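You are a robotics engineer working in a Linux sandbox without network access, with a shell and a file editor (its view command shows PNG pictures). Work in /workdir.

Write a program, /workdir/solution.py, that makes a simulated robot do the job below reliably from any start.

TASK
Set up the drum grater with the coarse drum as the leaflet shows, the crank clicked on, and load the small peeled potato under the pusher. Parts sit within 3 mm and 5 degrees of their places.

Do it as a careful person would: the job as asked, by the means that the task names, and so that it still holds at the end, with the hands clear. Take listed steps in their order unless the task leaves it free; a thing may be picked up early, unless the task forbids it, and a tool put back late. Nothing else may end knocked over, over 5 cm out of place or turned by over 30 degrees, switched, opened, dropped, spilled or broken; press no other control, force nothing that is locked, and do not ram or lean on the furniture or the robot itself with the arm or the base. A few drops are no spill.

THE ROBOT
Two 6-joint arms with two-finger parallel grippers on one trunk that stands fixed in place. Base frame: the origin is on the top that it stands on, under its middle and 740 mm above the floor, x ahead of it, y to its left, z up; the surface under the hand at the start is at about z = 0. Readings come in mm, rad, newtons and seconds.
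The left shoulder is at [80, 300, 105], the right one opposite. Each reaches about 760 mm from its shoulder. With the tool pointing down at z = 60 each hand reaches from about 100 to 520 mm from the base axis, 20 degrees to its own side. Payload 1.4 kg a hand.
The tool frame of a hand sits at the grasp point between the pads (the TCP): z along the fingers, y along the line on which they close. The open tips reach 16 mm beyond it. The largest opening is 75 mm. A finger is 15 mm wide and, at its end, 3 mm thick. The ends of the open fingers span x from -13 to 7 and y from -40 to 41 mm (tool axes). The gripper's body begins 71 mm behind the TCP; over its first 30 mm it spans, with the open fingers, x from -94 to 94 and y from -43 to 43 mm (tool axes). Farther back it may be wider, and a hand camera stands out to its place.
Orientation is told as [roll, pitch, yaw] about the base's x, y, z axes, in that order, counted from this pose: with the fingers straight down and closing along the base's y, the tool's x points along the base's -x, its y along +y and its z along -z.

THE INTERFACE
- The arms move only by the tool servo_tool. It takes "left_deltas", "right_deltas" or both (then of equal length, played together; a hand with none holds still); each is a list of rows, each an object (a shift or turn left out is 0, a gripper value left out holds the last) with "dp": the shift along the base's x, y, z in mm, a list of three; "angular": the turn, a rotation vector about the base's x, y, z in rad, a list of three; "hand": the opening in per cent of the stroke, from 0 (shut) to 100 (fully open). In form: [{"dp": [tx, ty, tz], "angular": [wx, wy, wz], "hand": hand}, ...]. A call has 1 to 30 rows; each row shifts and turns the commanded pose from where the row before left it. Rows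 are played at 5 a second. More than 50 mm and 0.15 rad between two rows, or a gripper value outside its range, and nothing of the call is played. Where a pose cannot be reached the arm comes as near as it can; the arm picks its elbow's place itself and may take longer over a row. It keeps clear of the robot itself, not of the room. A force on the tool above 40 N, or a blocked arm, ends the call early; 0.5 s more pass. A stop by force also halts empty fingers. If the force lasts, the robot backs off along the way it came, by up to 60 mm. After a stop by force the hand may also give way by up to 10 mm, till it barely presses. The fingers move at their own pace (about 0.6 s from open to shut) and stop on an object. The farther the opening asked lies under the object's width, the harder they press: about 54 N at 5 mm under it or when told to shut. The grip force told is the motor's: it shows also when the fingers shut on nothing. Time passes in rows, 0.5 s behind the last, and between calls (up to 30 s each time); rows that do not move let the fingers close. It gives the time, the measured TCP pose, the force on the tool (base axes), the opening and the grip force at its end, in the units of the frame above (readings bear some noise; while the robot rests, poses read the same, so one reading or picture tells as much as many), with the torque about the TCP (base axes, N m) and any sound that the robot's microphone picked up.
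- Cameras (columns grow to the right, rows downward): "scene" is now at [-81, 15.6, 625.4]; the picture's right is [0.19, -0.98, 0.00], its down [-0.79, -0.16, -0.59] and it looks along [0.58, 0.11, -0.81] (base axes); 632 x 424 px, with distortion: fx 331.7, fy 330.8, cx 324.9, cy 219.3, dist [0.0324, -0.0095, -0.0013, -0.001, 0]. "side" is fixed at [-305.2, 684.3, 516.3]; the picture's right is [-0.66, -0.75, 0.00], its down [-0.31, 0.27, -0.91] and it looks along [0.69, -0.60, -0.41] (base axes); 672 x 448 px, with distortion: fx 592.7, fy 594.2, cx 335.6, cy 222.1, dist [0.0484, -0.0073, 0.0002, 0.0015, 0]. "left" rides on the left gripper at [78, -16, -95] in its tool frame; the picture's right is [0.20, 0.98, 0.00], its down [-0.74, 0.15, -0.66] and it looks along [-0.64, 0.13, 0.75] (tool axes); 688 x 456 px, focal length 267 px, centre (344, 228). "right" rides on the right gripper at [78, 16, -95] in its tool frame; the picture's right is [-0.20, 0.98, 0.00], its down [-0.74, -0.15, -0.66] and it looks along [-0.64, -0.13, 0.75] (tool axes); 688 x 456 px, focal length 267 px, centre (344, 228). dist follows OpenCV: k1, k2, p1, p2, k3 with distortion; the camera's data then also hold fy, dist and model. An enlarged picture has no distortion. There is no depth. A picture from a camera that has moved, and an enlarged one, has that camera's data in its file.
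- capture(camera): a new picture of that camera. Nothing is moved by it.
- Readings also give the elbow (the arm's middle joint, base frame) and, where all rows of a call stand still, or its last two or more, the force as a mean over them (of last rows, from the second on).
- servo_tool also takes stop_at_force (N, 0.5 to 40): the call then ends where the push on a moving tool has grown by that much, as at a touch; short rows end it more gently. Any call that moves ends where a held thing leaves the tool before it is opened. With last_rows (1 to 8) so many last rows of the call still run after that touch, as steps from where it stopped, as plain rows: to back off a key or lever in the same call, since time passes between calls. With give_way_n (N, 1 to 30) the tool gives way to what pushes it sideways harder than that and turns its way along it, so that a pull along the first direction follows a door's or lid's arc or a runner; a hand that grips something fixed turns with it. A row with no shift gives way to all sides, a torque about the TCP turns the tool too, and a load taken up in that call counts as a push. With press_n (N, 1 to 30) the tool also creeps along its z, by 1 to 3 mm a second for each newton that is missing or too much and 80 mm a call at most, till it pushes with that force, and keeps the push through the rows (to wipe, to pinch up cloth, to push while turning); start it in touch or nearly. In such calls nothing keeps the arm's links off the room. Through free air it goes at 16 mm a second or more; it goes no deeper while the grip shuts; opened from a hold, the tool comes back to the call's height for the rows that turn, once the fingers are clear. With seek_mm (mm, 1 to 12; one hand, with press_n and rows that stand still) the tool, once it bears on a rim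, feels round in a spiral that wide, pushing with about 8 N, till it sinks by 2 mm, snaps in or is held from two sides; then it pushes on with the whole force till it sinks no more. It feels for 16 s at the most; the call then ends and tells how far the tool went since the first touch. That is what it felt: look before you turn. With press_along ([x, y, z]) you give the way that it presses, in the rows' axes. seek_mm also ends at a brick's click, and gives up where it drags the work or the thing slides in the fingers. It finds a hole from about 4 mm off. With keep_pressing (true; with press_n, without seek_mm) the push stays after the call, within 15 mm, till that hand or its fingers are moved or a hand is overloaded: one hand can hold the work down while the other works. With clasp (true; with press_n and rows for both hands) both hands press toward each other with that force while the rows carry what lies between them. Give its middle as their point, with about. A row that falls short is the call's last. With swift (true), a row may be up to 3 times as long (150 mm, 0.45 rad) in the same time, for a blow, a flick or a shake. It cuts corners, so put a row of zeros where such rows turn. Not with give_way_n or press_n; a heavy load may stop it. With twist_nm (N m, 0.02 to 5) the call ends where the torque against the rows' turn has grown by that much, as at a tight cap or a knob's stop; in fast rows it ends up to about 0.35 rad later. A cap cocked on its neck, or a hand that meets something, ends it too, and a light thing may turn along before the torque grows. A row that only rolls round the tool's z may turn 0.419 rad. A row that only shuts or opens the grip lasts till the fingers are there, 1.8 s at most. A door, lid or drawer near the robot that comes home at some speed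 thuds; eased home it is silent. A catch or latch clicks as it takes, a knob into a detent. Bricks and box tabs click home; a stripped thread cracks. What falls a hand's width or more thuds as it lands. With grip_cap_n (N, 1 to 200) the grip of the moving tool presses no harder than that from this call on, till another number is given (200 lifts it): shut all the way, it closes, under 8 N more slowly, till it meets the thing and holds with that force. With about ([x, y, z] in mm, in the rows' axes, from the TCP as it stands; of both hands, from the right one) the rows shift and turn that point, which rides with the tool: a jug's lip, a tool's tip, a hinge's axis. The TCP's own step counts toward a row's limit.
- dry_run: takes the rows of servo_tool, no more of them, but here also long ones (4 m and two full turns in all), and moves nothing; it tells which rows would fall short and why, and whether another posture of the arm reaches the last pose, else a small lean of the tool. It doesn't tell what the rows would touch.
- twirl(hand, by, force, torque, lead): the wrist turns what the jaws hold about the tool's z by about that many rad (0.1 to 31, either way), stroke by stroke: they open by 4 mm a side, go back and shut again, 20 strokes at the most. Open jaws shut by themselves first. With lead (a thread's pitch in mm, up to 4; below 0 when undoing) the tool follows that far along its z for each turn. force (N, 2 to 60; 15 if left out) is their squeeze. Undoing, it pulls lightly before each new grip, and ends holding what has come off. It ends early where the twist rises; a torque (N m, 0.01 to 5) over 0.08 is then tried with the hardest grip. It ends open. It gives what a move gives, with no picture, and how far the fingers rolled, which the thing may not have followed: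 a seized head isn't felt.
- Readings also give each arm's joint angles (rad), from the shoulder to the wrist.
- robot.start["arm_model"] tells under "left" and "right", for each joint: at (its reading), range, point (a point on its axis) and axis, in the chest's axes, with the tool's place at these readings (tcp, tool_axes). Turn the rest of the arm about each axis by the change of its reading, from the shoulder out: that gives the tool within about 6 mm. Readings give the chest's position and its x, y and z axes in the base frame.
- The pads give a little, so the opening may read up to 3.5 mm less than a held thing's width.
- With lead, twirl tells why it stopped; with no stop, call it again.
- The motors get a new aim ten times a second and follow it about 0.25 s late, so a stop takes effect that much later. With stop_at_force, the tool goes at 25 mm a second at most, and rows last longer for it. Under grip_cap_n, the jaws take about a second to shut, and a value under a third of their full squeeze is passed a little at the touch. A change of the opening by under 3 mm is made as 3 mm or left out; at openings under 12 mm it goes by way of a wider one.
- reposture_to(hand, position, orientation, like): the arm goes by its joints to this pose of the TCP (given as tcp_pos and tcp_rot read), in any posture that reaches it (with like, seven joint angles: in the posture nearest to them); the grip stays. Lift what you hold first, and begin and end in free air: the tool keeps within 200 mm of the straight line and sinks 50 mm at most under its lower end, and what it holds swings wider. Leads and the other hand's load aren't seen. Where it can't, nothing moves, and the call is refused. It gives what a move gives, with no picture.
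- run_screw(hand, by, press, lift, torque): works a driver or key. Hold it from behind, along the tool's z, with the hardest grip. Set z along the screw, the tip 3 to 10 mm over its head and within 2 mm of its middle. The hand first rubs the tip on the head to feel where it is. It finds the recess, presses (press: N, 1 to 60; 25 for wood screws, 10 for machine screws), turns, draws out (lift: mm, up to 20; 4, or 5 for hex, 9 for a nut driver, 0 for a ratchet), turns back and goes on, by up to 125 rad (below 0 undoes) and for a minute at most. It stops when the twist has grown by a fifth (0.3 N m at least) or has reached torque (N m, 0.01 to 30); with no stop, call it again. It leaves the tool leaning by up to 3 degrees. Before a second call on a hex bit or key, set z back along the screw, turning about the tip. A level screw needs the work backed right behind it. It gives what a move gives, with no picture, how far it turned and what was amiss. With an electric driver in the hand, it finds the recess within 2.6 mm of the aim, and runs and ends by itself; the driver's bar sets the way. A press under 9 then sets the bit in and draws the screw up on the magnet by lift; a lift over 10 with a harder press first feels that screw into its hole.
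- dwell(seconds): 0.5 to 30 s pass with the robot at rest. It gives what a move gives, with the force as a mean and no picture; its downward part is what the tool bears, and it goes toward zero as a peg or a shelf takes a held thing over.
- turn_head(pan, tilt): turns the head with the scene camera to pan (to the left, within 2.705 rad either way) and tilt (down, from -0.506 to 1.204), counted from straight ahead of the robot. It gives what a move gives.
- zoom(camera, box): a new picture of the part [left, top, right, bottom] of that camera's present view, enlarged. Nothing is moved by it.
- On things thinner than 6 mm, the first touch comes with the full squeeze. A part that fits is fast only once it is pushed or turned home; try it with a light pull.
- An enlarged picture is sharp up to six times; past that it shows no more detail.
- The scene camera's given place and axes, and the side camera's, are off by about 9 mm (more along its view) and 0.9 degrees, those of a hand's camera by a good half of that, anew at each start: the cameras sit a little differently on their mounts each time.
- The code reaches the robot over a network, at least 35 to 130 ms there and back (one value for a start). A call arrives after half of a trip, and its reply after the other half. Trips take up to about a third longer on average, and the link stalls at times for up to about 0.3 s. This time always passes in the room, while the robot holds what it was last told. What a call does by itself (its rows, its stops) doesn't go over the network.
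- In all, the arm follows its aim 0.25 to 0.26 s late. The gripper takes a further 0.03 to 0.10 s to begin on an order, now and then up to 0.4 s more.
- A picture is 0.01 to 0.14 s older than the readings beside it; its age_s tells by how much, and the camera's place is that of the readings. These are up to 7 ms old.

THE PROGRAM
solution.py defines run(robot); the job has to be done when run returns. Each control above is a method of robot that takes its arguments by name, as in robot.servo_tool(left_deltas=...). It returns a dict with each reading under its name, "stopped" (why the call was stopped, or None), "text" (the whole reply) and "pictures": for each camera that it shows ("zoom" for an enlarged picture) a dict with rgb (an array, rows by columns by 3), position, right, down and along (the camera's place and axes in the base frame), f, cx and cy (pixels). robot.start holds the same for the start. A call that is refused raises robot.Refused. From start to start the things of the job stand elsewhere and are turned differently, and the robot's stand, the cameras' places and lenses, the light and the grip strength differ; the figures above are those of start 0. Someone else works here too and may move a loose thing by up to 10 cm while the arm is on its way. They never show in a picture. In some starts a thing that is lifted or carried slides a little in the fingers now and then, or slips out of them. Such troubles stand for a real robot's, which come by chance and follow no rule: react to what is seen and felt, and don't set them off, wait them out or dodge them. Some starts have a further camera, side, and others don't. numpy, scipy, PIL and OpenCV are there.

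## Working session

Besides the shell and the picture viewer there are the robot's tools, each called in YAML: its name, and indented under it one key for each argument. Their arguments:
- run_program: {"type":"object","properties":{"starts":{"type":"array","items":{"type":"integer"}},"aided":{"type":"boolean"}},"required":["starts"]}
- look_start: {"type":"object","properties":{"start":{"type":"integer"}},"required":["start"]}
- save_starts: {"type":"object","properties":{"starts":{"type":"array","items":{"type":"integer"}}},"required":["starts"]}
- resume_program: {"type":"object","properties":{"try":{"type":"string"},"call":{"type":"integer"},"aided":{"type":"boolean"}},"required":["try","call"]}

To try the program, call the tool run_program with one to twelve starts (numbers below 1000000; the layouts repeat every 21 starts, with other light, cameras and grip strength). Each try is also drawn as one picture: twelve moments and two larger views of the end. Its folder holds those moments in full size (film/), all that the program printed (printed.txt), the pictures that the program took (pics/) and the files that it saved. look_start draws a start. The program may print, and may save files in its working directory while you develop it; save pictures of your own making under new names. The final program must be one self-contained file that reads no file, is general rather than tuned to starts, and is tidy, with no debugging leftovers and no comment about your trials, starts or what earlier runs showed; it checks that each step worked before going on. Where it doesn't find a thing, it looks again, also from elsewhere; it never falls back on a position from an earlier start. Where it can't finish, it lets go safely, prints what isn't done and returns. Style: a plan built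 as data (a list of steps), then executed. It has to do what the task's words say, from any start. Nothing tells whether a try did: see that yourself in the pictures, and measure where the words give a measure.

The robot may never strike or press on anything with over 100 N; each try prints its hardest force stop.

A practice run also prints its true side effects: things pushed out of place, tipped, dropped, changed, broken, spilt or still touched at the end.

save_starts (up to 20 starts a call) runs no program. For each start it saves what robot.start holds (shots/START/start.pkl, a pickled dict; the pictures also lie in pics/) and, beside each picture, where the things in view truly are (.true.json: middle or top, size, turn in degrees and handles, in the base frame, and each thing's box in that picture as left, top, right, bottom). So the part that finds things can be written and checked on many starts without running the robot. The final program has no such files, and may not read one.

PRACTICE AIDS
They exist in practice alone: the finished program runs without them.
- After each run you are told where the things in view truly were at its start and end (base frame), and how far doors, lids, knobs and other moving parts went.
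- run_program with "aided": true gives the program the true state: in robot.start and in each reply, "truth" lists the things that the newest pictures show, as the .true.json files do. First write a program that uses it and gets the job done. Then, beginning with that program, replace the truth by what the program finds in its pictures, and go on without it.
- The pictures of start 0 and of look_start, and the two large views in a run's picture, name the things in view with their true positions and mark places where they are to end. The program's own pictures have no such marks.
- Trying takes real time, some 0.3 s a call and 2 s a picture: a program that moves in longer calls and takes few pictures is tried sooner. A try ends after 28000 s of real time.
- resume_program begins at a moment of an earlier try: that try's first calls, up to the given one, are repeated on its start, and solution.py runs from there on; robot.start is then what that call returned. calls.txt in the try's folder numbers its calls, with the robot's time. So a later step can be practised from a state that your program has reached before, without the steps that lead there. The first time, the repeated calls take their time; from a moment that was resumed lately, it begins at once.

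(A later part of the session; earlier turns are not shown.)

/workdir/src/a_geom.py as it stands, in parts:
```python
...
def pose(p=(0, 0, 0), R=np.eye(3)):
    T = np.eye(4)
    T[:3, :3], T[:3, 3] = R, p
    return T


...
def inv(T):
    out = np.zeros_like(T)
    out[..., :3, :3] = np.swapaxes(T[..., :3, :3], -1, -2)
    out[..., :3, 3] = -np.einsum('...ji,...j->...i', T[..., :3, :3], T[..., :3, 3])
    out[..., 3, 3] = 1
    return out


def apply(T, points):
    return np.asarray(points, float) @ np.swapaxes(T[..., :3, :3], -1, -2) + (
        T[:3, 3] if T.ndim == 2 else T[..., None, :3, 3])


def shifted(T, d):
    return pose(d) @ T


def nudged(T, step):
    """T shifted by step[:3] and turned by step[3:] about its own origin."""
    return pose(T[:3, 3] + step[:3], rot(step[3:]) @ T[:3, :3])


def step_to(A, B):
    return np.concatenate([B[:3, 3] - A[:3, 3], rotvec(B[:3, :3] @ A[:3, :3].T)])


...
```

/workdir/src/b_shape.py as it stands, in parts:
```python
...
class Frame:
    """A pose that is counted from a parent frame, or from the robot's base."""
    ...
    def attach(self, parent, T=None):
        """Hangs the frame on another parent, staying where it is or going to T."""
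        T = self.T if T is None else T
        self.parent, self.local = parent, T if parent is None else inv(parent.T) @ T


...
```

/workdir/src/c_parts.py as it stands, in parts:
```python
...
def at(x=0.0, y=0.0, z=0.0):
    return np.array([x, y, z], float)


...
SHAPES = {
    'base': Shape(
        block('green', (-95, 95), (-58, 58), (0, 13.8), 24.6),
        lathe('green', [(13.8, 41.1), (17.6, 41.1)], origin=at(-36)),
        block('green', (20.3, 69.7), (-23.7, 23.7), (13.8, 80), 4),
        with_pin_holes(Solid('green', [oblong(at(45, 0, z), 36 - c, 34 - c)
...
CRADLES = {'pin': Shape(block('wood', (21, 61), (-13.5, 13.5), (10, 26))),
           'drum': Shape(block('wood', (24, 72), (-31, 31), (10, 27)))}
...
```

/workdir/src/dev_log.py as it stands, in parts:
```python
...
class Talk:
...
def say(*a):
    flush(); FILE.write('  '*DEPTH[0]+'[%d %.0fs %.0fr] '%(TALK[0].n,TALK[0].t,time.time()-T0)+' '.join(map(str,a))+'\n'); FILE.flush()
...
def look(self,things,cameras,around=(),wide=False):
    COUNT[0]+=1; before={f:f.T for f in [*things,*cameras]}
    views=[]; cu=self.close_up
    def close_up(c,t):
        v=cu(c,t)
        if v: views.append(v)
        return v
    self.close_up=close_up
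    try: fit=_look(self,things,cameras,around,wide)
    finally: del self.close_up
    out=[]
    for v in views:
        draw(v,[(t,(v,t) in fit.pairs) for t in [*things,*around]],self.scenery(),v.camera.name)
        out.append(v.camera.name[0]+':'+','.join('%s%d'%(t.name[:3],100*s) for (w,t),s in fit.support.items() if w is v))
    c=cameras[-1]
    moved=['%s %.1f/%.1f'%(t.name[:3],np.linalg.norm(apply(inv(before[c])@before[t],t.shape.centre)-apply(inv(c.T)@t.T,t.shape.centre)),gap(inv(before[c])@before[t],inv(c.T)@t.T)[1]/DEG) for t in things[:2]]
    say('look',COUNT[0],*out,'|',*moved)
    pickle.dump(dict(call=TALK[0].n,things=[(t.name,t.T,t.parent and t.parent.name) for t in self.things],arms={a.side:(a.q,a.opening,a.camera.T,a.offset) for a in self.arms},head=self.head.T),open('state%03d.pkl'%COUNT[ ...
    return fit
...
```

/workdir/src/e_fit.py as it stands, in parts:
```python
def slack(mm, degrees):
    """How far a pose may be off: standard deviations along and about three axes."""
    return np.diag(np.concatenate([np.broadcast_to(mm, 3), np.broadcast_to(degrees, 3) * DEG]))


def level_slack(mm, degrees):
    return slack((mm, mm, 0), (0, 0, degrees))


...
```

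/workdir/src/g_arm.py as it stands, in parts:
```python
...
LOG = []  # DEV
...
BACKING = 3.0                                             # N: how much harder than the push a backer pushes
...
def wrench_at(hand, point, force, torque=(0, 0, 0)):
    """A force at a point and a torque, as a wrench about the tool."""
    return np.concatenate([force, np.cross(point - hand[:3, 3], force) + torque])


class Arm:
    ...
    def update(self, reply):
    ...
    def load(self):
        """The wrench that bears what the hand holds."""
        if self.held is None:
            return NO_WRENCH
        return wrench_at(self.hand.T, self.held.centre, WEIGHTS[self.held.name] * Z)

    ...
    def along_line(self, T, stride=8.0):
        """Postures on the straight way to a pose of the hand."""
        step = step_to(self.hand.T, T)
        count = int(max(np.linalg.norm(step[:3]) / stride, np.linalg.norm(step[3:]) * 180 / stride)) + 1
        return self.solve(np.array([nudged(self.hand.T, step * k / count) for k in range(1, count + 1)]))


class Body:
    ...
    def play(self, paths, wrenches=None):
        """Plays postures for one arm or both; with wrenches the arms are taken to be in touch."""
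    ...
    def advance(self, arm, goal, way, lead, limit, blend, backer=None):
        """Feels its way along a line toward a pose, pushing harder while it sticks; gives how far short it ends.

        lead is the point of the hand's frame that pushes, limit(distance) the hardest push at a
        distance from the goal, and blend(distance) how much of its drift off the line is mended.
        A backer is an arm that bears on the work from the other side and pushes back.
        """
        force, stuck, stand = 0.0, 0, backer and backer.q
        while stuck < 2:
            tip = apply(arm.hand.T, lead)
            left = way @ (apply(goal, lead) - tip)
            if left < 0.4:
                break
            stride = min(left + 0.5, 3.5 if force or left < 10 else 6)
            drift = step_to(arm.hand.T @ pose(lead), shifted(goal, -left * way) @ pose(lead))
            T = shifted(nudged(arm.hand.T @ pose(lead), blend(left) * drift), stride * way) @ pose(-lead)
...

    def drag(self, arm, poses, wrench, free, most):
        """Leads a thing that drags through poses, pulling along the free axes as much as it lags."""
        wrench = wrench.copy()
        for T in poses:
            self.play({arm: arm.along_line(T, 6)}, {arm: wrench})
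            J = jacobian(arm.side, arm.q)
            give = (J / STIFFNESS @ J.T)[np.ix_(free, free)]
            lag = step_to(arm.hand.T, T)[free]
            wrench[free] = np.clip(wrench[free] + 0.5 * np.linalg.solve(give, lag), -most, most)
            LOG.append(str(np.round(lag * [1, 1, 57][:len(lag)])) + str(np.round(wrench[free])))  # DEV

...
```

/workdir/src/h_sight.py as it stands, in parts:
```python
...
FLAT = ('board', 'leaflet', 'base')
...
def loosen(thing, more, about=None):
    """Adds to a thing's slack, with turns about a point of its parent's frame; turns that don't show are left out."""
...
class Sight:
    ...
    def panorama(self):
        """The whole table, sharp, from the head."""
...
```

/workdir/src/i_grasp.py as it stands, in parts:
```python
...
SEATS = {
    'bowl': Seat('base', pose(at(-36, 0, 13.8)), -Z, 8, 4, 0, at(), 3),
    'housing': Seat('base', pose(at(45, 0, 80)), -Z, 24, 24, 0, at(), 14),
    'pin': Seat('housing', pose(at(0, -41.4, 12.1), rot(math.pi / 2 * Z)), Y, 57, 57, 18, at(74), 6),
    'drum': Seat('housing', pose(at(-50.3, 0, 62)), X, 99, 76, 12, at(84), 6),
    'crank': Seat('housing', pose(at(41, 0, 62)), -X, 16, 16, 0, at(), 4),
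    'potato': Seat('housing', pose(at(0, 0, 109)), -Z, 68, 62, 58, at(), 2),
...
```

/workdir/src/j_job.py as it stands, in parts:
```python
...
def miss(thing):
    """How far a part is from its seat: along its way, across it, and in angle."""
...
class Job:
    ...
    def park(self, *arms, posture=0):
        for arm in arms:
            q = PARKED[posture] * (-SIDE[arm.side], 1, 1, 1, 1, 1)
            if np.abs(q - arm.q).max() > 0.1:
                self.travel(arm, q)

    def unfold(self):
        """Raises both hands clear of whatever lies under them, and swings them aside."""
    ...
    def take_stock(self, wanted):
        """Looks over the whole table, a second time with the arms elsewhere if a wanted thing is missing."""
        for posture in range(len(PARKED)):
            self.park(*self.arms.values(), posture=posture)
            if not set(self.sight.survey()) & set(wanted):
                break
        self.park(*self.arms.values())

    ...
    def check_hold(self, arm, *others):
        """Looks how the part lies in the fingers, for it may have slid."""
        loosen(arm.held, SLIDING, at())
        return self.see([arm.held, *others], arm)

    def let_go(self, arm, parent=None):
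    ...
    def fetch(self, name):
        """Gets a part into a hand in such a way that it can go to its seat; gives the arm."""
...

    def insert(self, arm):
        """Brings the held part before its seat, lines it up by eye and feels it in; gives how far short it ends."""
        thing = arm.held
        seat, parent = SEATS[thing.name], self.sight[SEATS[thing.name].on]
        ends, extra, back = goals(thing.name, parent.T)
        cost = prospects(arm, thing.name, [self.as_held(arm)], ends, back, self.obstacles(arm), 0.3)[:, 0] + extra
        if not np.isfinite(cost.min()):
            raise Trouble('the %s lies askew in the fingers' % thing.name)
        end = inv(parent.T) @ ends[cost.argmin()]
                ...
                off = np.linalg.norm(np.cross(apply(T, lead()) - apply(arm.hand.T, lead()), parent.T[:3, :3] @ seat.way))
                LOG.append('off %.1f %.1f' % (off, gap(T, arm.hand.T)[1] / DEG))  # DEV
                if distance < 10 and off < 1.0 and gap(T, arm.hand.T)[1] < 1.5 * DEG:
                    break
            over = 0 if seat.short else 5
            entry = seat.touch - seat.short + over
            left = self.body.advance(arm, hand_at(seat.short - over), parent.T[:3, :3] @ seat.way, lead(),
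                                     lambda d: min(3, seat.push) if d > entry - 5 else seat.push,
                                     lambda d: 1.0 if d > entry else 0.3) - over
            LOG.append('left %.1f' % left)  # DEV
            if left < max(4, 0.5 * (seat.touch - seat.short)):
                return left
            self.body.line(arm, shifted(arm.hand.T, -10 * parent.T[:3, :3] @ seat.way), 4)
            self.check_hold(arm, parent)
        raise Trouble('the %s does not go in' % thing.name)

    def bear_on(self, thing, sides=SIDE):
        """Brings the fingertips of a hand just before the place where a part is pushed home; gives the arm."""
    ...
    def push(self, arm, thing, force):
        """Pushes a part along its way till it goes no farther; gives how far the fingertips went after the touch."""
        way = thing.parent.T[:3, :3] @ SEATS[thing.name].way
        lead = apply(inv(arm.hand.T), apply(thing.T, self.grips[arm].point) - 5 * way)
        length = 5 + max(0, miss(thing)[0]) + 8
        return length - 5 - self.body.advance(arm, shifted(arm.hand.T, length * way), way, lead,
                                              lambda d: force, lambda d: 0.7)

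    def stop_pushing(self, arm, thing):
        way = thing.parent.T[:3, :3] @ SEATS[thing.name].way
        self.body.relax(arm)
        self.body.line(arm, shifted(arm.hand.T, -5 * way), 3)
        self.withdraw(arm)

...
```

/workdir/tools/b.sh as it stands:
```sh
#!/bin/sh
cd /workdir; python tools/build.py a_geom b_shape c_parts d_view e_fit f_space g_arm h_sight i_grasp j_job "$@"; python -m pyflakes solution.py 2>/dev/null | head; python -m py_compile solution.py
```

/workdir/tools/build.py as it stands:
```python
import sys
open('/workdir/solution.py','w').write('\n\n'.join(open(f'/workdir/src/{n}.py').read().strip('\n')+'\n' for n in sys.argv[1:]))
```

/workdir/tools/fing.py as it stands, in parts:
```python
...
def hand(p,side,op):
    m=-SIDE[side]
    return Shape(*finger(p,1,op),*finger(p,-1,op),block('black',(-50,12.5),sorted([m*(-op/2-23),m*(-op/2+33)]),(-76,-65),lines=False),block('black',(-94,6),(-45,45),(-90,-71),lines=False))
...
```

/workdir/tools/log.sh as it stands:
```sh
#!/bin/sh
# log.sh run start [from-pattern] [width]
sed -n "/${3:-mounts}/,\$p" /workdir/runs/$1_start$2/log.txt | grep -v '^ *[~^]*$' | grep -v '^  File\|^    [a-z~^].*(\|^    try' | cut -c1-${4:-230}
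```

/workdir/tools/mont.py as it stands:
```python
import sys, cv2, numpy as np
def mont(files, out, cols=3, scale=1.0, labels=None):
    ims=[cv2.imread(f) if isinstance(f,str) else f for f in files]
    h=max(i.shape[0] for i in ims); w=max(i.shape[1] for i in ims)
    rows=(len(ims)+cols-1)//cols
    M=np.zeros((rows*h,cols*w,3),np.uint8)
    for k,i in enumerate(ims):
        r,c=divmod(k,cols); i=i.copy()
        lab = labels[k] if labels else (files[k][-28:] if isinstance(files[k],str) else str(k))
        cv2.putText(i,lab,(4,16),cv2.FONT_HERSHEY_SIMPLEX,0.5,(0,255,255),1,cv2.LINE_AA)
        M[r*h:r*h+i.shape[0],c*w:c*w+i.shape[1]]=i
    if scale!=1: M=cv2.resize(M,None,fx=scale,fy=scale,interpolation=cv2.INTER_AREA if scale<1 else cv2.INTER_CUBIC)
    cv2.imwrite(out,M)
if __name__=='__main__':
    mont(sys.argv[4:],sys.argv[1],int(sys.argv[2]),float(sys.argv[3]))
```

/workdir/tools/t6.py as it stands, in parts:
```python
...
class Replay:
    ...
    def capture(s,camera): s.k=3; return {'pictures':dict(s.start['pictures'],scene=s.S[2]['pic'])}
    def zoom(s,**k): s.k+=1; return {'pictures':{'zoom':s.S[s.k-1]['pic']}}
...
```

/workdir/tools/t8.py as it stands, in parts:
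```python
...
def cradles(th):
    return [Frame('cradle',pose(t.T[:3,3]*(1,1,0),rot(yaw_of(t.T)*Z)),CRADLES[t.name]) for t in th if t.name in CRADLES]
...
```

```bash
cd /workdir; tools/log.sh 020 0 "fit pin" 260; echo ======; tools/log.sh 020 1 "fit pin" 260
```

```text
[195 247s 318r] fit pin
  . [2.6 3.4 2.9]
  [195 247s 319r] pick left pin grip([9. 0. 0.] w18 back48)
    [201 268s 341r] look 26 s:boa41,hou79 l:boa86,pin70 | pin 3.9/1.0
    . (4.7) (1.2) (0.7)
    [206 272s 345r] look 27 s:boa44,hou80 l:boa86,pin70 | pin 0.6/0.1
    . (4.5) (4.6) (4.1) (4.0) (4.1) (4.0)
    [214 279s 355r] look 28 l:boa88,pin63 | pin 3.5/2.7
    . (6.0) (5.5) (5.3) (4.7) (4.5) (4.3)
    [222 285s 364r] look 29 l:boa89,pin62 | pin 1.2/1.2
    [225 290s 372r] look 30 l:boa94,pin71 | pin 1.9/1.8
  [225 290s 372r] insert left
    [230 302s 392r] look 31 s:boa64,boa62,bas61,hou91,bow70,pin77 l:boa83,hou90,pin67 | pin 1.3/6.2 hou 3.5/0.7
    . (1.7) (3.9) (2.0) (2.8) (2.8) (1.8)
    [239 309s 402r] look 32 s:boa64,boa61,bas62,hou90,bow69,pin80 l:boa82,hou87,pin67 | pin 0.1/0.3 hou 1.8/0.6
    . off 1.8 1.4 (2.5) (1.8) (2.5) (0.7) (0.9) (0.9)
    [247 315s 411r] look 33 s:boa64,boa61,bas65,hou89,bow72,pin77 l:boa81,hou81,pin67 | pin 0.1/0.2 hou 0.8/0.1
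    . off 0.4 1.1 43.7/0/-0 38.6/0/1 34.2/0/4 29.8/0/5 28.9/1/0 23.2/0/1 21.6/0/1 19.9/0/0 16.9/0/1 14.5/0/1 10.0/0/1 5.0/0/0 1.6/0/1 left 0.3
  [260 328s 432r] let_go left housing
  [265 333s 438r] look 34 s:boa62,boa60,hou90,bow82,pin71 l:hou84,pin62 | pin 3.2/5.3 hou 2.6/0.9
  . miss 19.8 1.1 4.0
[268 350s 450r] push_home pin 7
  [268 350s 450r] bear_on pin
    [275 368s 463r] look 35 s:bas57,hou86,bow56,pin71 r:bow88,pin17 | pin 5.2/2.6
    . (2.3) (2.0) (1.0) (0.6) (0.4) (0.3)
    [284 375s 469r] look 36 s:bas51,hou87,bow55,pin71 r:bow75,pin57 | pin 5.8/1.1
    . (2.3) (1.4) (0.7) (0.6)
    [290 380s 474r] look 37 s:bas56,hou82,bow55,pin10 r:pin54 | pin 2.4/1.3
    . (2.6) (1.4) (0.7) (0.6) (0.6) (0.4)
    [297 384s 479r] look 38 s:bas57,hou83,bow58,pin11 r:pin64 | pin 1.4/2.8
  [297 384s 479r] push right pin 7
    . 33.1/0/2 26.6/0/1 20.2/0/2 13.4/0/2 12.3/1/4 11.9/2/6 11.7/3/7 11.3/4/8 11.0/5/9 10.9/7/10 10.4/7/9
  [313 401s 504r] look 39 s:boa43,boa58,hou89,bow73,pin76 r:hou69,bow78,pin73 | pin 3.7/4.7 hou 4.4/1.2
  . miss 0.6 1.4 1.6
[317 416s 514r] fit drum
  . [2.6 2.8 3. ]
  [317 416s 516r] pick left drum grip([4. 0. 0.] w59 back51)
    [322 429s 526r] look 40 s:boa57,dru65,bow90 l:boa89,boa82,dru59,bow75 | dru 3.9/1.1
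    . (1.7) (0.8) (0.8) (0.8) (0.4)
    [329 434s 531r] look 41 s:boa56,dru63 l:boa75,boa84,dru58,bow77 | dru 0.7/0.2
    . (2.0) (1.5) (3.3) (1.0) (0.8) (0.7)
    [337 441s 537r] look 42 s:boa55,dru61,bow63 l:dru54,bow81 | dru 1.1/0.3
    . (1.8) (1.1) (1.0) (1.0) (1.0) (1.0)
    [344 446s 542r] look 43 s:boa56,dru61,bow73 l:dru53,bow79 | dru 0.2/0.3
    [348 451s 550r] look 44 s:boa47,dru60 l:boa69,hou83,dru60 | dru 0.6/0.6
  [348 451s 550r] insert left
    [353 457s 562r] look 45 s:boa47,boa50,hou89,dru60,bow68,pin76 l:hou80,dru68,bow85 | dru 0.8/1.0 hou 2.3/0.8
    . (3.6) (2.4) (1.5) (1.3) (1.2) (0.7)
    [362 465s 574r] look 46 s:boa49,hou88,dru64,bow60,pin76 l:hou72,dru68,bow86 | dru 0.7/0.6 hou 2.5/0.4
    . off 1.6 0.5 (2.0) (4.3) (4.6) (0.9) (0.7)
    [368 468s 582r] look 47 s:boa48,hou89,dru64,pin78 l:hou71,dru68,bow89 | dru 0.0/0.0 hou 0.5/0.0
    . off 0.7 0.4 70.5/0/2 64.0/0/1 57.7/0/0 51.1/0/2 44.6/0/1 37.6/0/1 30.7/0/-0 23.8/0/1 17.4/0/1 10.5/0/2 4.5/0/2 left 0.3
  [379 482s 609r] let_go left housing
  [384 486s 616r] look 48 s:boa47,hou86,dru34,bow47,pin79 l:boa77,hou79,dru80,bow92 | dru 1.3/0.3 hou 2.1/0.6
  . miss 11.5 1.1 0.3
[387 504s 631r] push_home drum 7
  [387 504s 631r] bear_on drum
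    [392 518s 643r] look 49 s:boa40,hou87,dru73,bow73,pin73 l:hou68,dru77,pin66 | dru 3.6/0.5
    . (2.8) (1.3) (0.7) (1.6) (1.0) (0.7)
    [401 524s 650r] look 50 s:boa40,hou87,dru72,bow73,pin71 l:hou65,dru76,pin69 | dru 0.8/0.2
    . (2.0) (1.2) (1.3) (1.0) (1.0) (0.6)
    [410 532s 658r] look 51 s:boa40,hou87,dru71,bow72,pin71 l:hou73,dru71,pin69 | dru 0.6/0.4
  [410 532s 658r] push left drum 7
    . 24.6/0/1 18.8/0/1 13.7/0/4 9.8/0/5 9.7/1/7 9.4/2/8 9.1/3/10 8.8/4/11 8.8/5/12 8.2/7/12 6.5/7/10 3.1/7/10
  [427 549s 691r] look 52 s:boa46,boa45,hou87,bow67,pin79 l:hou54,dru80,bow81,pin55 | dru 1.3/2.1 hou 2.6/2.1
  . miss 1.5 2.0 0.4
[429 560s 699r] end
======
[236 287s 377r] fit pin
  . [ 2.8  3.4 33.2]
  [236 287s 387r] pick right pin grip([52.  0.  0.] w7 back48)
    [241 304s 401r] look 30 s:boa81,pin61 r:boa76,bas63,hou74,pin62 | pin 7.4/5.4
    [243 304s 403r] look 31 s:boa80,pin59 r:boa83,pin63 | pin 0.9/0.8
    . (4.0) (0.6) (0.5) (0.5) (0.6) (0.6)
    [252 312s 411r] look 32 s:boa80,pin60 r:boa85,pin67 | pin 1.0/0.4
    . (1.4) (1.3) (0.5)
    [257 316s 416r] look 33 s:boa77,pin59 r:boa78,pin74 | pin 4.4/2.8
    . (4.9) (3.3) (3.2) (3.2) (3.1) (3.1)
    [265 321s 424r] look 34 s:boa79,pin59 r:boa85,pin77 | pin 0.8/0.8
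    [269 326s 432r] look 35 s:boa80,pin68 r:boa77,pin83 | pin 0.5/0.6
  [269 326s 432r] put_down right 
    [273 338s 449r] look 36 s:boa72,hou60,bow79,pin73 r:bas25,bow42,pin58 | pin 5.1/2.4
    . 13.9/0/1 9.0/0/3 8.2/1/5 8.0/2/4 7.8/2/6
    [279 347s 458r] let_go right
    [284 352s 464r] look 37 s:boa73,hou64,bow84,pin73 r:pin69 | pin 6.4/7.3
  . [ 3.   3.  17.5]
  [286 360s 480r] pick left pin grip([6. 0. 0.] w18 back48)
    [291 383s 496r] look 38 s:boa76,hou66,bow84,pin75 l:pin75 | pin 3.7/0.3
    . (1.5) (2.2) (1.4) (1.3) (1.3) (1.3)
    [300 390s 502r] look 39 s:boa77,hou65,bow84,pin75 l:pin73 | pin 1.0/0.1
    . (3.0) (2.6) (2.4) (0.8)
    [306 395s 508r] look 40 s:boa78,hou66,bow82,pin57 l:pin64 | pin 0.6/0.1
    [310 399s 514r] look 41 s:boa74,hou66,bow82,pin69 l:pin64 | pin 1.2/0.3
  [310 399s 514r] put_down left 
    [314 408s 526r] look 42 s:pin62 l:pin71 | pin 0.4/0.2
    . 12.1/0/1 5.7/0/7 5.2/1/10 5.4/2/11 5.4/2/12
    [320 415s 537r] let_go left
    [325 420s 543r] look 43 s:boa71,pin62 l:pin62 | pin 6.6/8.8
  . [2.9 2.9 2.8]
  [327 431s 552r] pick left pin grip([6. 0. 0.] w18 back48)
    [331 438s 558r] look 44 s:boa74,pin60 l:boa81,pin63 | pin 4.7/1.9
    . (2.5) (2.0) (0.8) (1.0) (2.1) (1.0)
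    [340 444s 565r] look 45 s:boa74,pin60 l:boa85,pin69 | pin 0.5/0.3
    . (1.6) (0.8) (1.1) (0.6) (0.6) (0.4)
    [348 451s 571r] look 46 s:boa75,pin60 l:boa88,pin69 | pin 1.1/0.4
    [352 455s 579r] look 47 s:pin69 l:boa87,pin71 | pin 0.6/1.4
  [352 455s 579r] insert left
    [358 473s 606r] look 48 s:boa70,hou70,pin81 l:boa85,pin76 | pin 0.3/2.7 hou 6.9/1.2
    . (1.4) (1.9) (0.7) (0.5)
    [364 477s 613r] look 49 s:boa70,hou70,pin83 l:boa86,pin72 | pin 0.2/0.3 hou 1.2/0.4
    . off 0.2 0.9 (1.3) (0.7) (0.8) (0.7) (0.7) (0.6)
    [371 482s 619r] look 50 s:boa70,hou68,pin67 l:boa86,pin71 | pin 0.4/0.4 hou 0.1/0.1
    . off 0.8 0.9 43.7/0/0 37.7/0/1 36.6/1/2 36.3/2/4 35.7/3/5 35.2/3/5 left 35.2
    [380 490s 635r] look 51 s:boa69,hou70,pin85 l:boa87,pin74 | pin 0.2/0.4 hou 0.4/0.2
    . (7.2) (3.3) (0.8) (0.7) (0.7) (0.6)
    [389 496s 645r] look 52 s:boa68,hou71,bow72,pin88 l:boa85,pin75 | pin 0.2/0.5 hou 1.1/0.0
    . off 0.5 1.0 (0.9) (0.8)
    [393 498s 649r] look 53 s:boa67,hou69,pin67 l:boa86,pin73 | pin 0.3/0.2 hou 0.3/0.1
    . off 0.6 0.8 43.6/0/1 37.5/0/-0 32.0/0/2 29.1/0/1 24.1/0/1 19.9/0/0 15.3/0/0 10.9/0/1 6.6/0/1 4.1/0/1 2.5/0/1 1.4/1/2 left -1.8
  [405 510s 671r] let_go left housing
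  [410 515s 677r] look 54 s:hou79 l:hou62,bow91 | pin 2.2/0.5 hou 1.9/0.5
  [410 515s 677r] TROUBLE the pin is not where it was
[410 515s 677r] Traceback (most recent call last):
<run_path>.Trouble: the pin is not where it was
[410 515s 677r] end
```

View /workdir/runs/020_start0/film.png

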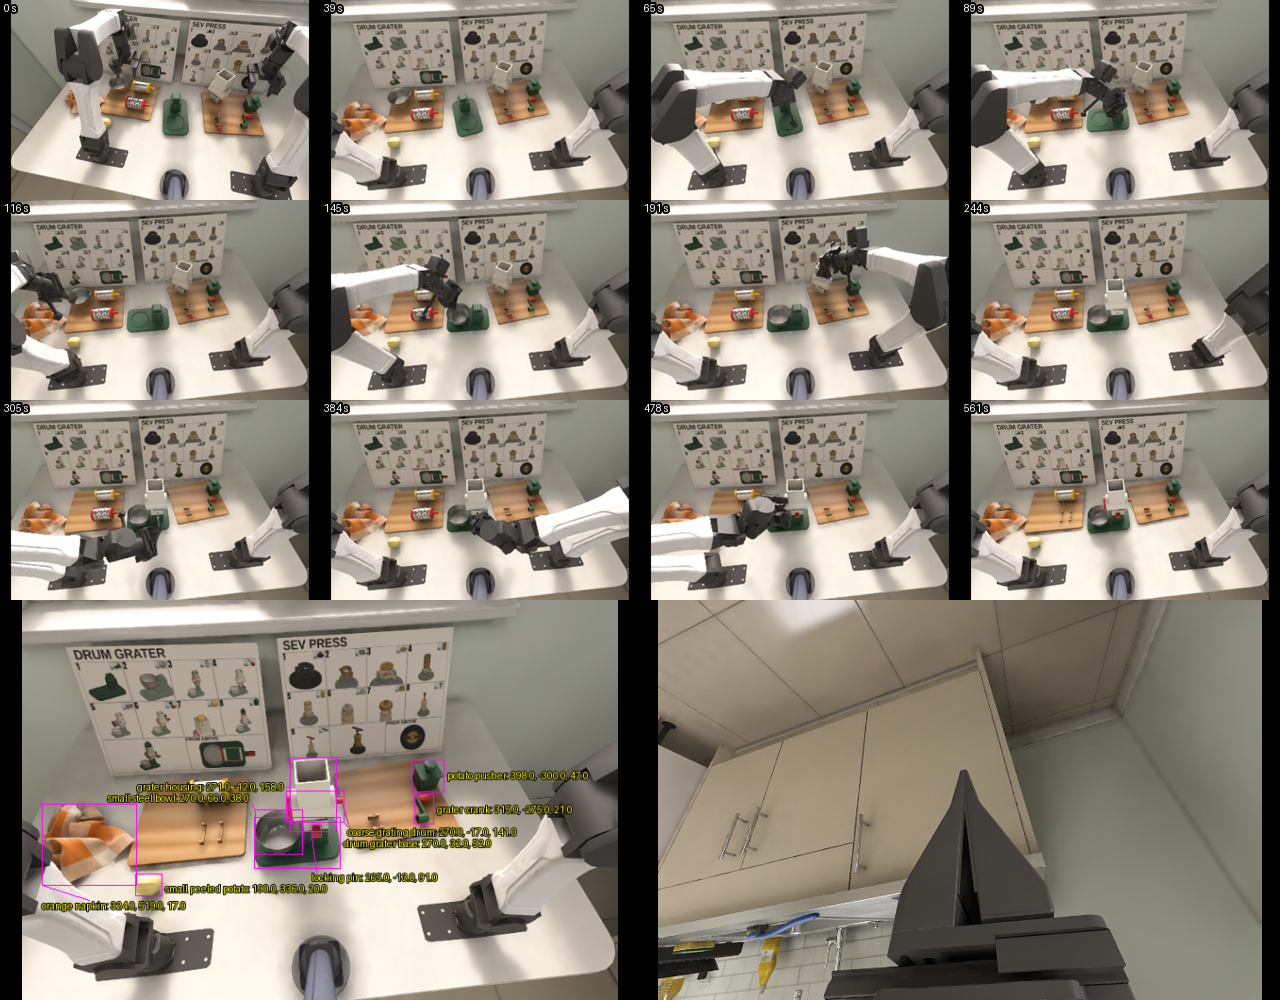

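```bash
cd /workdir; ls runs/020_start1/v05[0-4]*; python tools/mont.py view/a.png 2 1 runs/020_start1/v054_scene.jpg runs/020_start1/v054_left.jpg runs/020_start1/v050_scene.jpg runs/020_start1/v050_left.jpg
```

```text
runs/020_start1/v050_left.jpg
runs/020_start1/v050_scene.jpg
runs/020_start1/v051_left.jpg
runs/020_start1/v051_scene.jpg
runs/020_start1/v052_left.jpg
runs/020_start1/v052_scene.jpg
runs/020_start1/v053_left.jpg
runs/020_start1/v053_scene.jpg
runs/020_start1/v054_left.jpg
runs/020_start1/v054_scene.jpg
```

View /workdir/view/a.png

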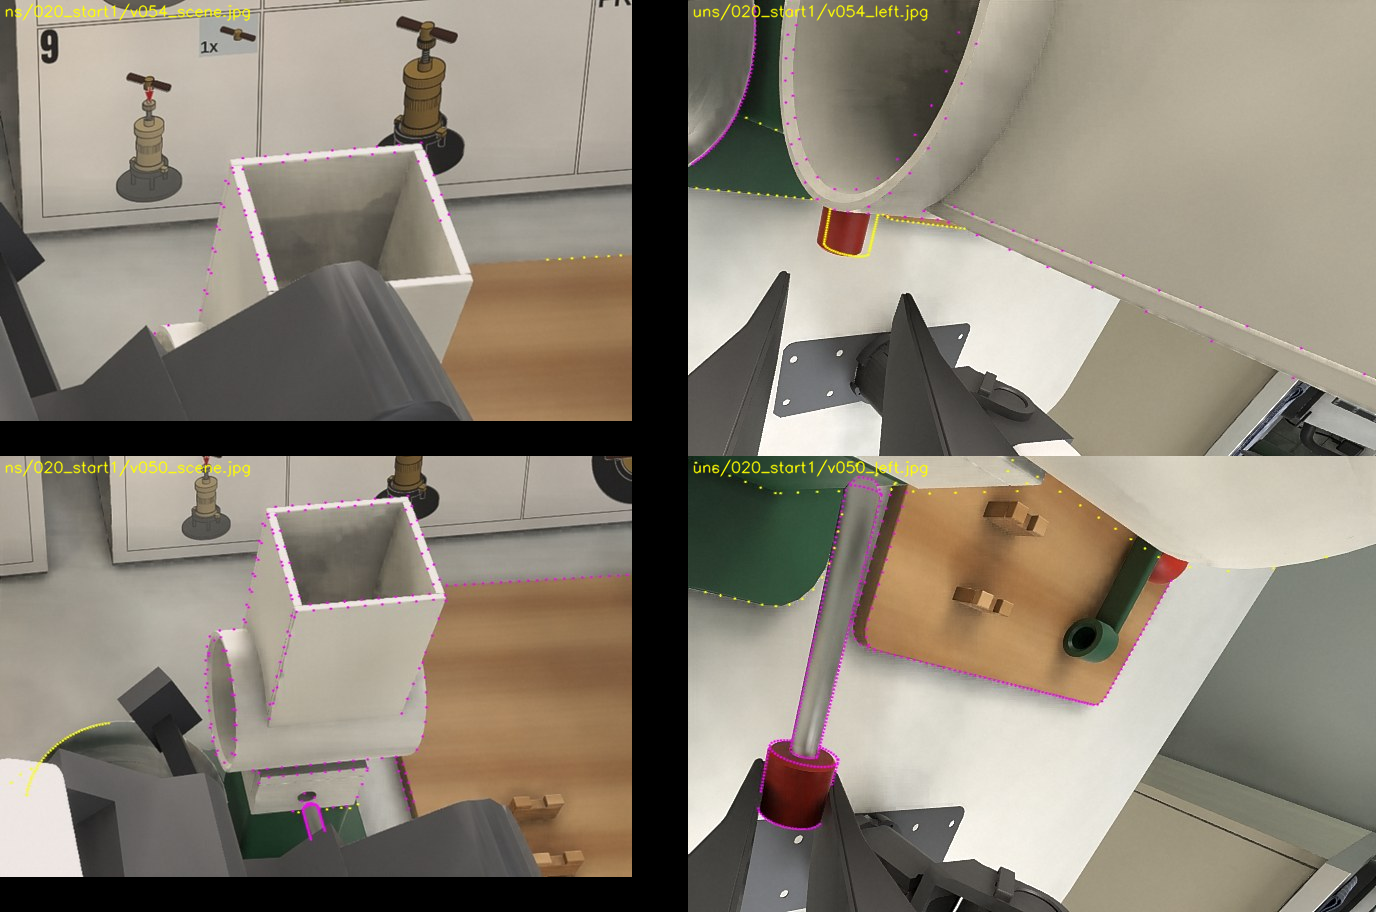

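```bash
cd /workdir; python - <<'E'
p='src/g_arm.py'; s=open(p).read()
old=s[s.index("        force, stuck, stand = 0.0, 0, backer and backer.q"):s.index("    def drag(self")]
new='''        force, stuck, rubbing, stand = 0.0, 0, 0.0, backer and backer.q
        while stuck < 2:
            tip = apply(arm.hand.T, lead)
            left = way @ (apply(goal, lead) - tip)
            if left < 0.4:
                break
            stride = min(left + 0.5, 3.0 if force or left < 10 else 6)
            drift = step_to(arm.hand.T @ pose(lead), shifted(goal, -left * way) @ pose(lead))
            T = shifted(nudged(arm.hand.T @ pose(lead), blend(left) * drift), stride * way) @ pose(-lead)
            paths, wrenches = {arm: arm.along_line(T, 3)}, {arm: wrench_at(T, apply(T, lead), force * way)}
            if backer:
                paths[backer] = [stand]
                wrenches[backer] = wrench_at(backer.hand.T, apply(T, lead), -(force + BACKING) * way)
            self.play(paths, wrenches)
            moved, felt = way @ (apply(arm.hand.T, lead) - tip), -arm.force @ way
            LOG.append('%.1f/%.0f/%.0f' % (left, force, felt) + ('/%.0f' % (backer.force @ way) if backer else ''))  # DEV
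            is_enough = max(force, felt - rubbing) >= limit(left)
            stuck = stuck + 1 if moved < 0.25 * stride and is_enough else 0
            if moved > 0.7 * stride and not force:
                rubbing = np.clip(felt, 0, 2)
            if moved < 0.4 * stride and not is_enough:
                force += max(1.0, 0.3 * force)
            elif moved > 1.1 * stride:
                force = max(0.0, 0.6 * force - 0.5)
            force = min(force, limit(left))
        return way @ (apply(goal, lead) - apply(arm.hand.T, lead))

'''
s=s.replace(old,new); open(p,'w').write(s)
p='src/j_job.py'; s=open(p).read()
s=s.replace("def insert(self, arm):","def insert(self, arm, backer=None):")
s=s.replace("lambda d: 1.0 if d > entry else 0.3) - over","lambda d: 1.0 if d > entry else 0.3, backer) - over")
open(p,'w').write(s)
p='src/i_grasp.py'; s=open(p).read()
s=s.replace("-X, 16, 16, 0, at(), 4),","-X, 16, 16, 0, at(), 14),")
open(p,'w').write(s)
E
cat > src/dev_r2.py <<'E'
def snap(job,*cams):
    for c in cams: job.body.robot.capture(camera=c)
def run(robot):
    TALK[0]=robot=Talk(robot)
    try:
        job=Job(robot); job.unfold()
        say('mounts')
        job.take_stock(['base',*SEATS]); S=job.sight
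        say([(t.name,t.parent and t.parent.name, np.round(miss(t),2) if t.parent else '') for t in S.things])
        arm=job.fetch('crank'); drum=S['drum']; crank=S['crank']
        backer=job.bear_on(drum,['left']); say('travel',job.push(backer,drum,3))
        job.insert(arm,backer)
        say('heard',job.body.heard)
        job.body.play({arm:[arm.q],backer:[backer.q]},{backer:wrench_at(backer.hand.T,drum.centre,3*drum.T[:3,0])})
        job.check_hold(arm,S['housing']); say('crank',np.round(step_to(SEATS['crank'].local,inv(S['housing'].T)@crank.T)*[1,1,1,57,57,57],1))
        job.let_go(arm,S['housing'])
        for k in range(2):
            job.body.robot.zoom(camera='scene',box=[270,130,420,230]); snap(job,'right'); job.body.robot.dwell(seconds=2)
        job.stop_pushing(backer,drum)
        job.park(arm,backer)
        job.body.robot.zoom(camera='scene',box=[270,130,420,230])
    except Exception:
        say(traceback.format_exc()); print(traceback.format_exc()[-600:])
    say('end')
E
tools/b.sh dev_log dev_r2; tail -3 runs/020_start0/calls.txt
```

```text
427 549.1 s zoom
428 556.6 s servo_tool
429 560.5 s servo_tool
```

resume_program:
  try: "020_start0"
  call: 429
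  aided: true

```text
start 0: the program ran to its end; ended at 671 s after 72 calls; force stops 0; side effects: dg crank is still touched; picture: runs/021_start0/film.png
truly, at the start (base frame, mm): drum grater base middle [289.0, 38.0, 52.0], turned 10.0 degrees; small steel bowl middle [406.0, 346.0, 35.0], turned -90.0 degrees; grater housing middle [433.0, -146.0, 88.0], turned -128.0 degrees; locking pin middle [282.0, -155.0, 31.0], turned -79.0 degrees; coarse grating drum middle [303.0, 216.0, 41.0], turned 91.0 degrees; small peeled potato middle [190.0, 336.0, 20.0], turned 83.0 degrees; potato pusher middle [398.0, -300.0, 47.0], turned -83.0 degrees; grater crank middle [315.0, -275.0, 21.0], turned 7.0 degrees; fine grating drum middle [408.0, 216.0, 41.0], turned 91.0 degrees; drum board middle [358.0, 274.0, 12.0], turned -90.0 degrees; housing board middle [361.0, -211.0, 13.0], turned -83.0 degrees; drum grater leaflet middle [602.0, 294.0, 133.0], turned -93.0 degrees; sev press leaflet middle [607.0, -173.0, 133.0], turned -90.0 degrees; orange napkin middle [324.0, 519.0, 17.0], its own corners [[425.0, 587.0, 1.0], [378.0, 512.0, 1.0], [258.0, 430.0, 1.0], [213.0, 533.0, 1.0]], 28% lying open
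truly, at the end (base frame, mm): drum grater base middle [270.0, 32.0, 52.0], turned -89.0 degrees; small steel bowl middle [270.0, 66.0, 38.0], turned -163.0 degrees; grater housing middle [271.0, -12.0, 158.0], turned -90.0 degrees; locking pin middle [265.0, -13.0, 91.0], turned -91.0 degrees; coarse grating drum middle [270.0, -17.0, 141.0], turned 0.0 degrees; small peeled potato middle [190.0, 336.0, 20.0], turned 83.0 degrees; potato pusher middle [398.0, -300.0, 47.0], turned -83.0 degrees; grater crank middle [316.0, -275.0, 63.0], turned 8.0 degrees; housing board middle [361.0, -210.0, 13.0], turned -83.0 degrees; sev press leaflet middle [607.0, -173.0, 133.0], turned -90.0 degrees; orange napkin middle [324.0, 519.0, 17.0], its own corners [[425.0, 587.0, 1.0], [378.0, 512.0, 1.0], [258.0, 430.0, 1.0], [213.0, 533.0, 1.0]], 28% lying open
Traceback (most recent call last):
  File "solution.py", line 2194, in run
    arm=job.fetch('crank'); drum=S['drum']; crank=S['crank']
                                 ~^^^^^^^^
  File "solution.py", line 1337, in __getitem__
    raise Trouble('the %s is not to be seen' % name)
<run_path>.Trouble: the drum is not to be seen
```

```bash
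cd /workdir; tools/log.sh 021 0 "" 400; ls runs/021_start0/*.jpg; python - <<'E'
import cv2
im=cv2.imread('/workdir/runs/021_start0/v001_survey.jpg'); print(im.shape); cv2.imwrite('/workdir/view/a.png',im[250:950,400:1500])
E
```

```text
[12 567s 544r] mounts
[12 567s 544r] take_stock 
  [23 568s 583r] survey 1 missing ['base', 'drum'] [('fin', [409, 217, 40]), ('hou', [346, -20, 79]), ('bow', [276, 69, 27]), ('pus', [400, -301, 45]), ('pot', [189, 336, 21]), ('cra', [314, -275, 22]), ('pin', [401, -74, 7])]
  [35 605s 627r] survey 2 missing ['base', 'drum'] [('fin', [408, 217, 41]), ('bow', [273, 68, 32]), ('pus', [401, -302, 43]), ('pot', [189, 335, 22]), ('cra', [313, -274, 23]), ('pin', [400, -74, 9]), ('hou', [498, -100, 82])]
[37 633s 641r] [('board', None, ''), ('board', None, ''), ('leaflet', None, ''), ('leaflet', None, ''), ('fine drum', None, ''), ('bowl', None, ''), ('pusher', None, ''), ('potato', None, ''), ('crank', None, ''), ('pin', None, ''), ('housing', None, '')]
. [2.7 2.7 3.2]
[37 633s 646r] pick right crank grip([ 44.   0. -52.] w21 back48)
  [42 647s 655r] look 3 s:boa88,cra51 r:boa59,cra50 | cra 5.2/0.8
  [44 647s 656r] look 4 s:boa88,cra52 r:cra54 | cra 0.3/0.4
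  . (2.0) (1.7) (0.8) (0.7) (0.6)
  [51 653s 660r] look 5 s:boa83,cra52 r:cra55 | cra 0.6/0.2
  . (2.5) (2.4) (2.4) (2.4) (2.4) (2.4)
  [60 661s 668r] look 6 s:boa82,cra52 r:cra52 | cra 0.7/0.3
  . (2.4) (2.6) (2.6) (2.7) (2.6) (2.8)
  [68 666s 674r] look 7 s:boa82,cra52 r:cra52 | cra 0.2/0.1
  [72 671s 680r] look 8 s:boa77,cra58 r:cra60 | cra 1.2/0.8
[72 671s 680r] Traceback (most recent call last):
<run_path>.Trouble: the drum is not to be seen
[72 671s 680r] end
runs/021_start0/v001_survey.jpg
runs/021_start0/v002_survey.jpg
runs/021_start0/v003_right.jpg
runs/021_start0/v003_scene.jpg
runs/021_start0/v004_right.jpg
runs/021_start0/v004_scene.jpg
runs/021_start0/v005_right.jpg
runs/021_start0/v005_scene.jpg
runs/021_start0/v006_right.jpg
runs/021_start0/v006_scene.jpg
runs/021_start0/v007_right.jpg
runs/021_start0/v007_scene.jpg
runs/021_start0/v008_right.jpg
runs/021_start0/v008_scene.jpg
(1272, 1896, 3)
```

View /workdir/view/a.png

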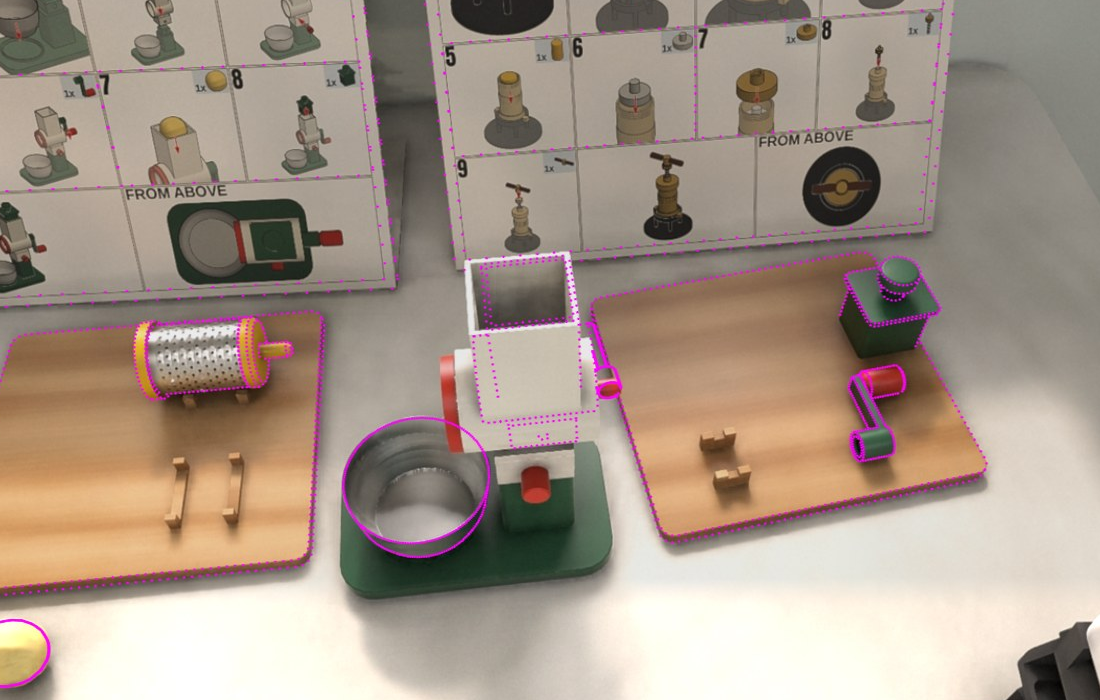

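```bash
cd /workdir; cat >> src/dev_log.py <<'E'
def restore(job,path):
    st=pickle.load(open(path,'rb')); S=job.sight
    S.view=S.panorama(); S.head.local=st['head']; S.head.slack=st.get('head_slack',slack(1.5,0.15))
    S.things=[Frame(n,T,SHAPES[n]) for n,T,p in st['things']]
    for t,(n,T,p) in zip(S.things,st['things']):
        if p: t.attach(S[p],T)
        loosen(t,level_slack(1,0.5) if n in FLAT else slack(1,1))
    for n,T in st.get('cradles',{}).items(): S.cradles[n]=Frame('cradle',T,CRADLES[n])
    job.__dict__.update(st.get('job',{}))
E
sed -i "s/head=self.head.T),open/head=self.head.T,head_slack=self.head.slack,cradles={k:v.T for k,v in self.cradles.items()}),open/" src/dev_log.py
sed -i "s#job.take_stock(\['base',\*SEATS\]); S=job.sight#restore(job,'/workdir/runs/020_start0/state052.pkl'); S=job.sight#" src/dev_r2.py
tools/b.sh dev_log dev_r2
```

```text
(no output)
```

resume_program:
  try: "020_start0"
  call: 429
  aided: true

```text
start 0: the program ran to its end; ended at 704 s after 140 calls; force stops 0; side effects: none; picture: runs/022_start0/film.png
truly, at the start (base frame, mm): drum grater base middle [289.0, 38.0, 52.0], turned 10.0 degrees; small steel bowl middle [406.0, 346.0, 35.0], turned -90.0 degrees; grater housing middle [433.0, -146.0, 88.0], turned -128.0 degrees; locking pin middle [282.0, -155.0, 31.0], turned -79.0 degrees; coarse grating drum middle [303.0, 216.0, 41.0], turned 91.0 degrees; small peeled potato middle [190.0, 336.0, 20.0], turned 83.0 degrees; potato pusher middle [398.0, -300.0, 47.0], turned -83.0 degrees; grater crank middle [315.0, -275.0, 21.0], turned 7.0 degrees; fine grating drum middle [408.0, 216.0, 41.0], turned 91.0 degrees; drum board middle [358.0, 274.0, 12.0], turned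 -90.0 degrees; housing board middle [361.0, -211.0, 13.0], turned -83.0 degrees; drum grater leaflet middle [602.0, 294.0, 133.0], turned -93.0 degrees; sev press leaflet middle [607.0, -173.0, 133.0], turned -90.0 degrees; orange napkin middle [324.0, 519.0, 17.0], its own corners [[425.0, 587.0, 1.0], [378.0, 512.0, 1.0], [258.0, 430.0, 1.0], [213.0, 533.0, 1.0]], 28% lying open
truly, at the end (base frame, mm): drum grater base middle [270.0, 32.0, 52.0], turned -89.0 degrees; small steel bowl middle [270.0, 66.0, 38.0], turned -163.0 degrees; grater housing middle [271.0, -13.0, 158.0], turned -89.0 degrees; locking pin middle [265.0, -14.0, 91.0], turned -91.0 degrees; coarse grating drum middle [271.0, -17.0, 141.0], turned -178.0 degrees; small peeled potato middle [190.0, 336.0, 20.0], turned 83.0 degrees; potato pusher middle [399.0, -299.0, 47.0], turned -83.0 degrees; grater crank middle [268.0, -83.0, 116.0], turned -177.0 degrees; orange napkin middle [324.0, 519.0, 17.0], its own corners [[425.0, 587.0, 1.0], [378.0, 512.0, 1.0], [258.0, 430.0, 1.0], [213.0, 533.0, 1.0]], 28% lying open
```

```bash
cd /workdir; tools/log.sh 022 0 "" 600; ls runs/022_start0/pics | tail -8; ls runs/022_start0/*.jpg | tail -6
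```

```text
[12 567s 9r] mounts
[23 568s 14r] [('board', None, ''), ('board', None, ''), ('leaflet', None, ''), ('leaflet', None, ''), ('base', None, ''), ('fine drum', None, ''), ('housing', 'base', array([-0.87,  0.33,  0.01])), ('bowl', 'base', array([0.52, 2.59, 0.01])), ('drum', 'housing', array([1.5 , 2.03, 0.01])), ('pusher', None, ''), ('potato', None, ''), ('crank', None, ''), ('pin', 'housing', array([0.69, 2.37, 0.06]))]
. [3.  3.3 4.5]
[23 568s 21r] pick right crank grip([ 44.   0. -52.] w21 back48)
  [28 583s 30r] look 1 s:boa83,cra53 r:boa50,cra57 | cra 2.9/2.2
  [30 583s 32r] look 2 s:boa83,cra53 r:cra61 | cra 0.8/0.1
  . (0.9) (0.7) (0.9) (0.6) (0.5) (0.4)
  [38 590s 36r] look 3 s:boa83,cra53 r:cra61 | cra 1.2/0.2
  . (4.3) (4.9) (4.8) (4.6) (4.6) (4.3)
  [47 598s 44r] look 4 s:boa81,cra49 r:cra54 | cra 1.7/1.9
  . (4.3) (4.0) (3.4) (2.9) (2.7) (2.4)
  [55 603s 51r] look 5 s:boa81,cra50 r:cra54 | cra 1.8/1.2
  [59 608s 57r] look 6 s:boa81,cra58 r:boa59,cra52 | cra 1.1/1.1
[59 608s 57r] bear_on drum 
  [65 622s 72r] look 7 s:boa41,hou89,dru72,bow68,pin77 l:boa84,bas49,hou79,dru83,bow76,cra65,pin73 | dru 4.7/3.4
  [67 622s 75r] look 8 s:boa42,hou89,dru71,bow76,pin76 l:boa85,hou85,dru82,cra60,pin51 | dru 0.4/0.2
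  . (3.7) (2.0) (1.2) (1.7) (0.7) (0.9)
  [76 630s 84r] look 9 s:boa42,hou89,dru72,bow72,pin77 l:boa85,hou85,dru86,pin56 | dru 1.1/0.3
  . (2.7) (2.2) (2.0) (2.3) (0.7) (0.6)
  [84 636s 91r] look 10 s:boa42,hou88,dru72,bow66,pin82 l:boa89,hou85,dru87 | dru 0.4/0.1
[84 636s 91r] push left drum 3
  . 13.2/0/2 7.7/0/5 7.2/1/6 7.1/1/7
[88 641s 98r] travel 1.2830822368327528
[88 641s 98r] insert right left
  [92 645s 107r] look 11 s:boa44,hou89,dru72,bow54,cra59,pin80 r:boa67,bas54,hou81,cra62 | cra 1.0/1.6 hou 5.8/0.9
  . (1.7) (0.9) (2.0) (1.2) (0.6) (0.7)
  [101 652s 121r] look 12 s:boa42,hou89,dru75,bow68,cra56,pin80 r:boa68,bas55,hou80,cra63 | cra 0.2/0.2 hou 1.1/0.4
  . off 1.7 0.9 (1.8) (0.4) (0.3)
  [106 656s 128r] look 13 s:boa44,hou89,dru73,bow66,cra51,pin80 r:boa70,bas61,hou81,cra63 | cra 0.3/0.4 hou 0.6/0.4
  . off 0.1 0.6 25.4/0/1/5 20.9/0/-0/5 14.4/0/1/4 8.5/0/3/3 7.2/0/3/5 6.8/1/4/5 6.3/2/5/6 5.8/3/6/6 5.5/4/8/7 5.3/5/8/8 4.8/7/9/9 4.0/9/11/12 <<119 heard: snap>> 3.3/11/14/13 2.4/14/16/15 1.7/14/16/16 left -3.7
[121 672s 155r] heard heard: snap
[124 673s 158r] look 14 s:boa46,hou87,bow68,cra54,pin79 r:boa74,bas74,hou75,cra62 | cra 1.0/1.4 hou 1.1/0.2
[124 673s 158r] crank [-0.1  0.3 -0.5 70.3 -0.   0.8]
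[124 673s 158r] let_go right housing
[140 704s 189r] end
604_right.json
604_right.png
606_zoom.json
606_zoom.png
607_right.json
607_right.png
616_zoom.json
616_zoom.png
runs/022_start0/v012_right.jpg
runs/022_start0/v012_scene.jpg
runs/022_start0/v013_right.jpg
runs/022_start0/v013_scene.jpg
runs/022_start0/v014_right.jpg
runs/022_start0/v014_scene.jpg
```

```bash
cd /workdir; R=runs/022_start0; python tools/mont.py view/a.png 3 0.8 $R/v013_right.jpg $R/v014_right.jpg $R/pics/603_zoom.png $R/pics/604_right.png $R/pics/607_right.png $R/pics/616_zoom.png; grep -n "" $R/calls.txt | tail -24 | head -12; cat $R/pics/616_zoom.true.json 2>/dev/null | head -50
```

```text
546:546 668.0 s servo_tool
547:547 669.0 s servo_tool
548:548 670.0 s servo_tool
549:549 671.0 s servo_tool
550:550 671.8 s servo_tool
551:551 672.7 s servo_tool
552:552 672.8 s zoom
553:553 672.9 s zoom
554:554 674.8 s servo_tool
555:555 676.2 s servo_tool
556:556 678.4 s servo_tool
557:557 678.4 s zoom
```

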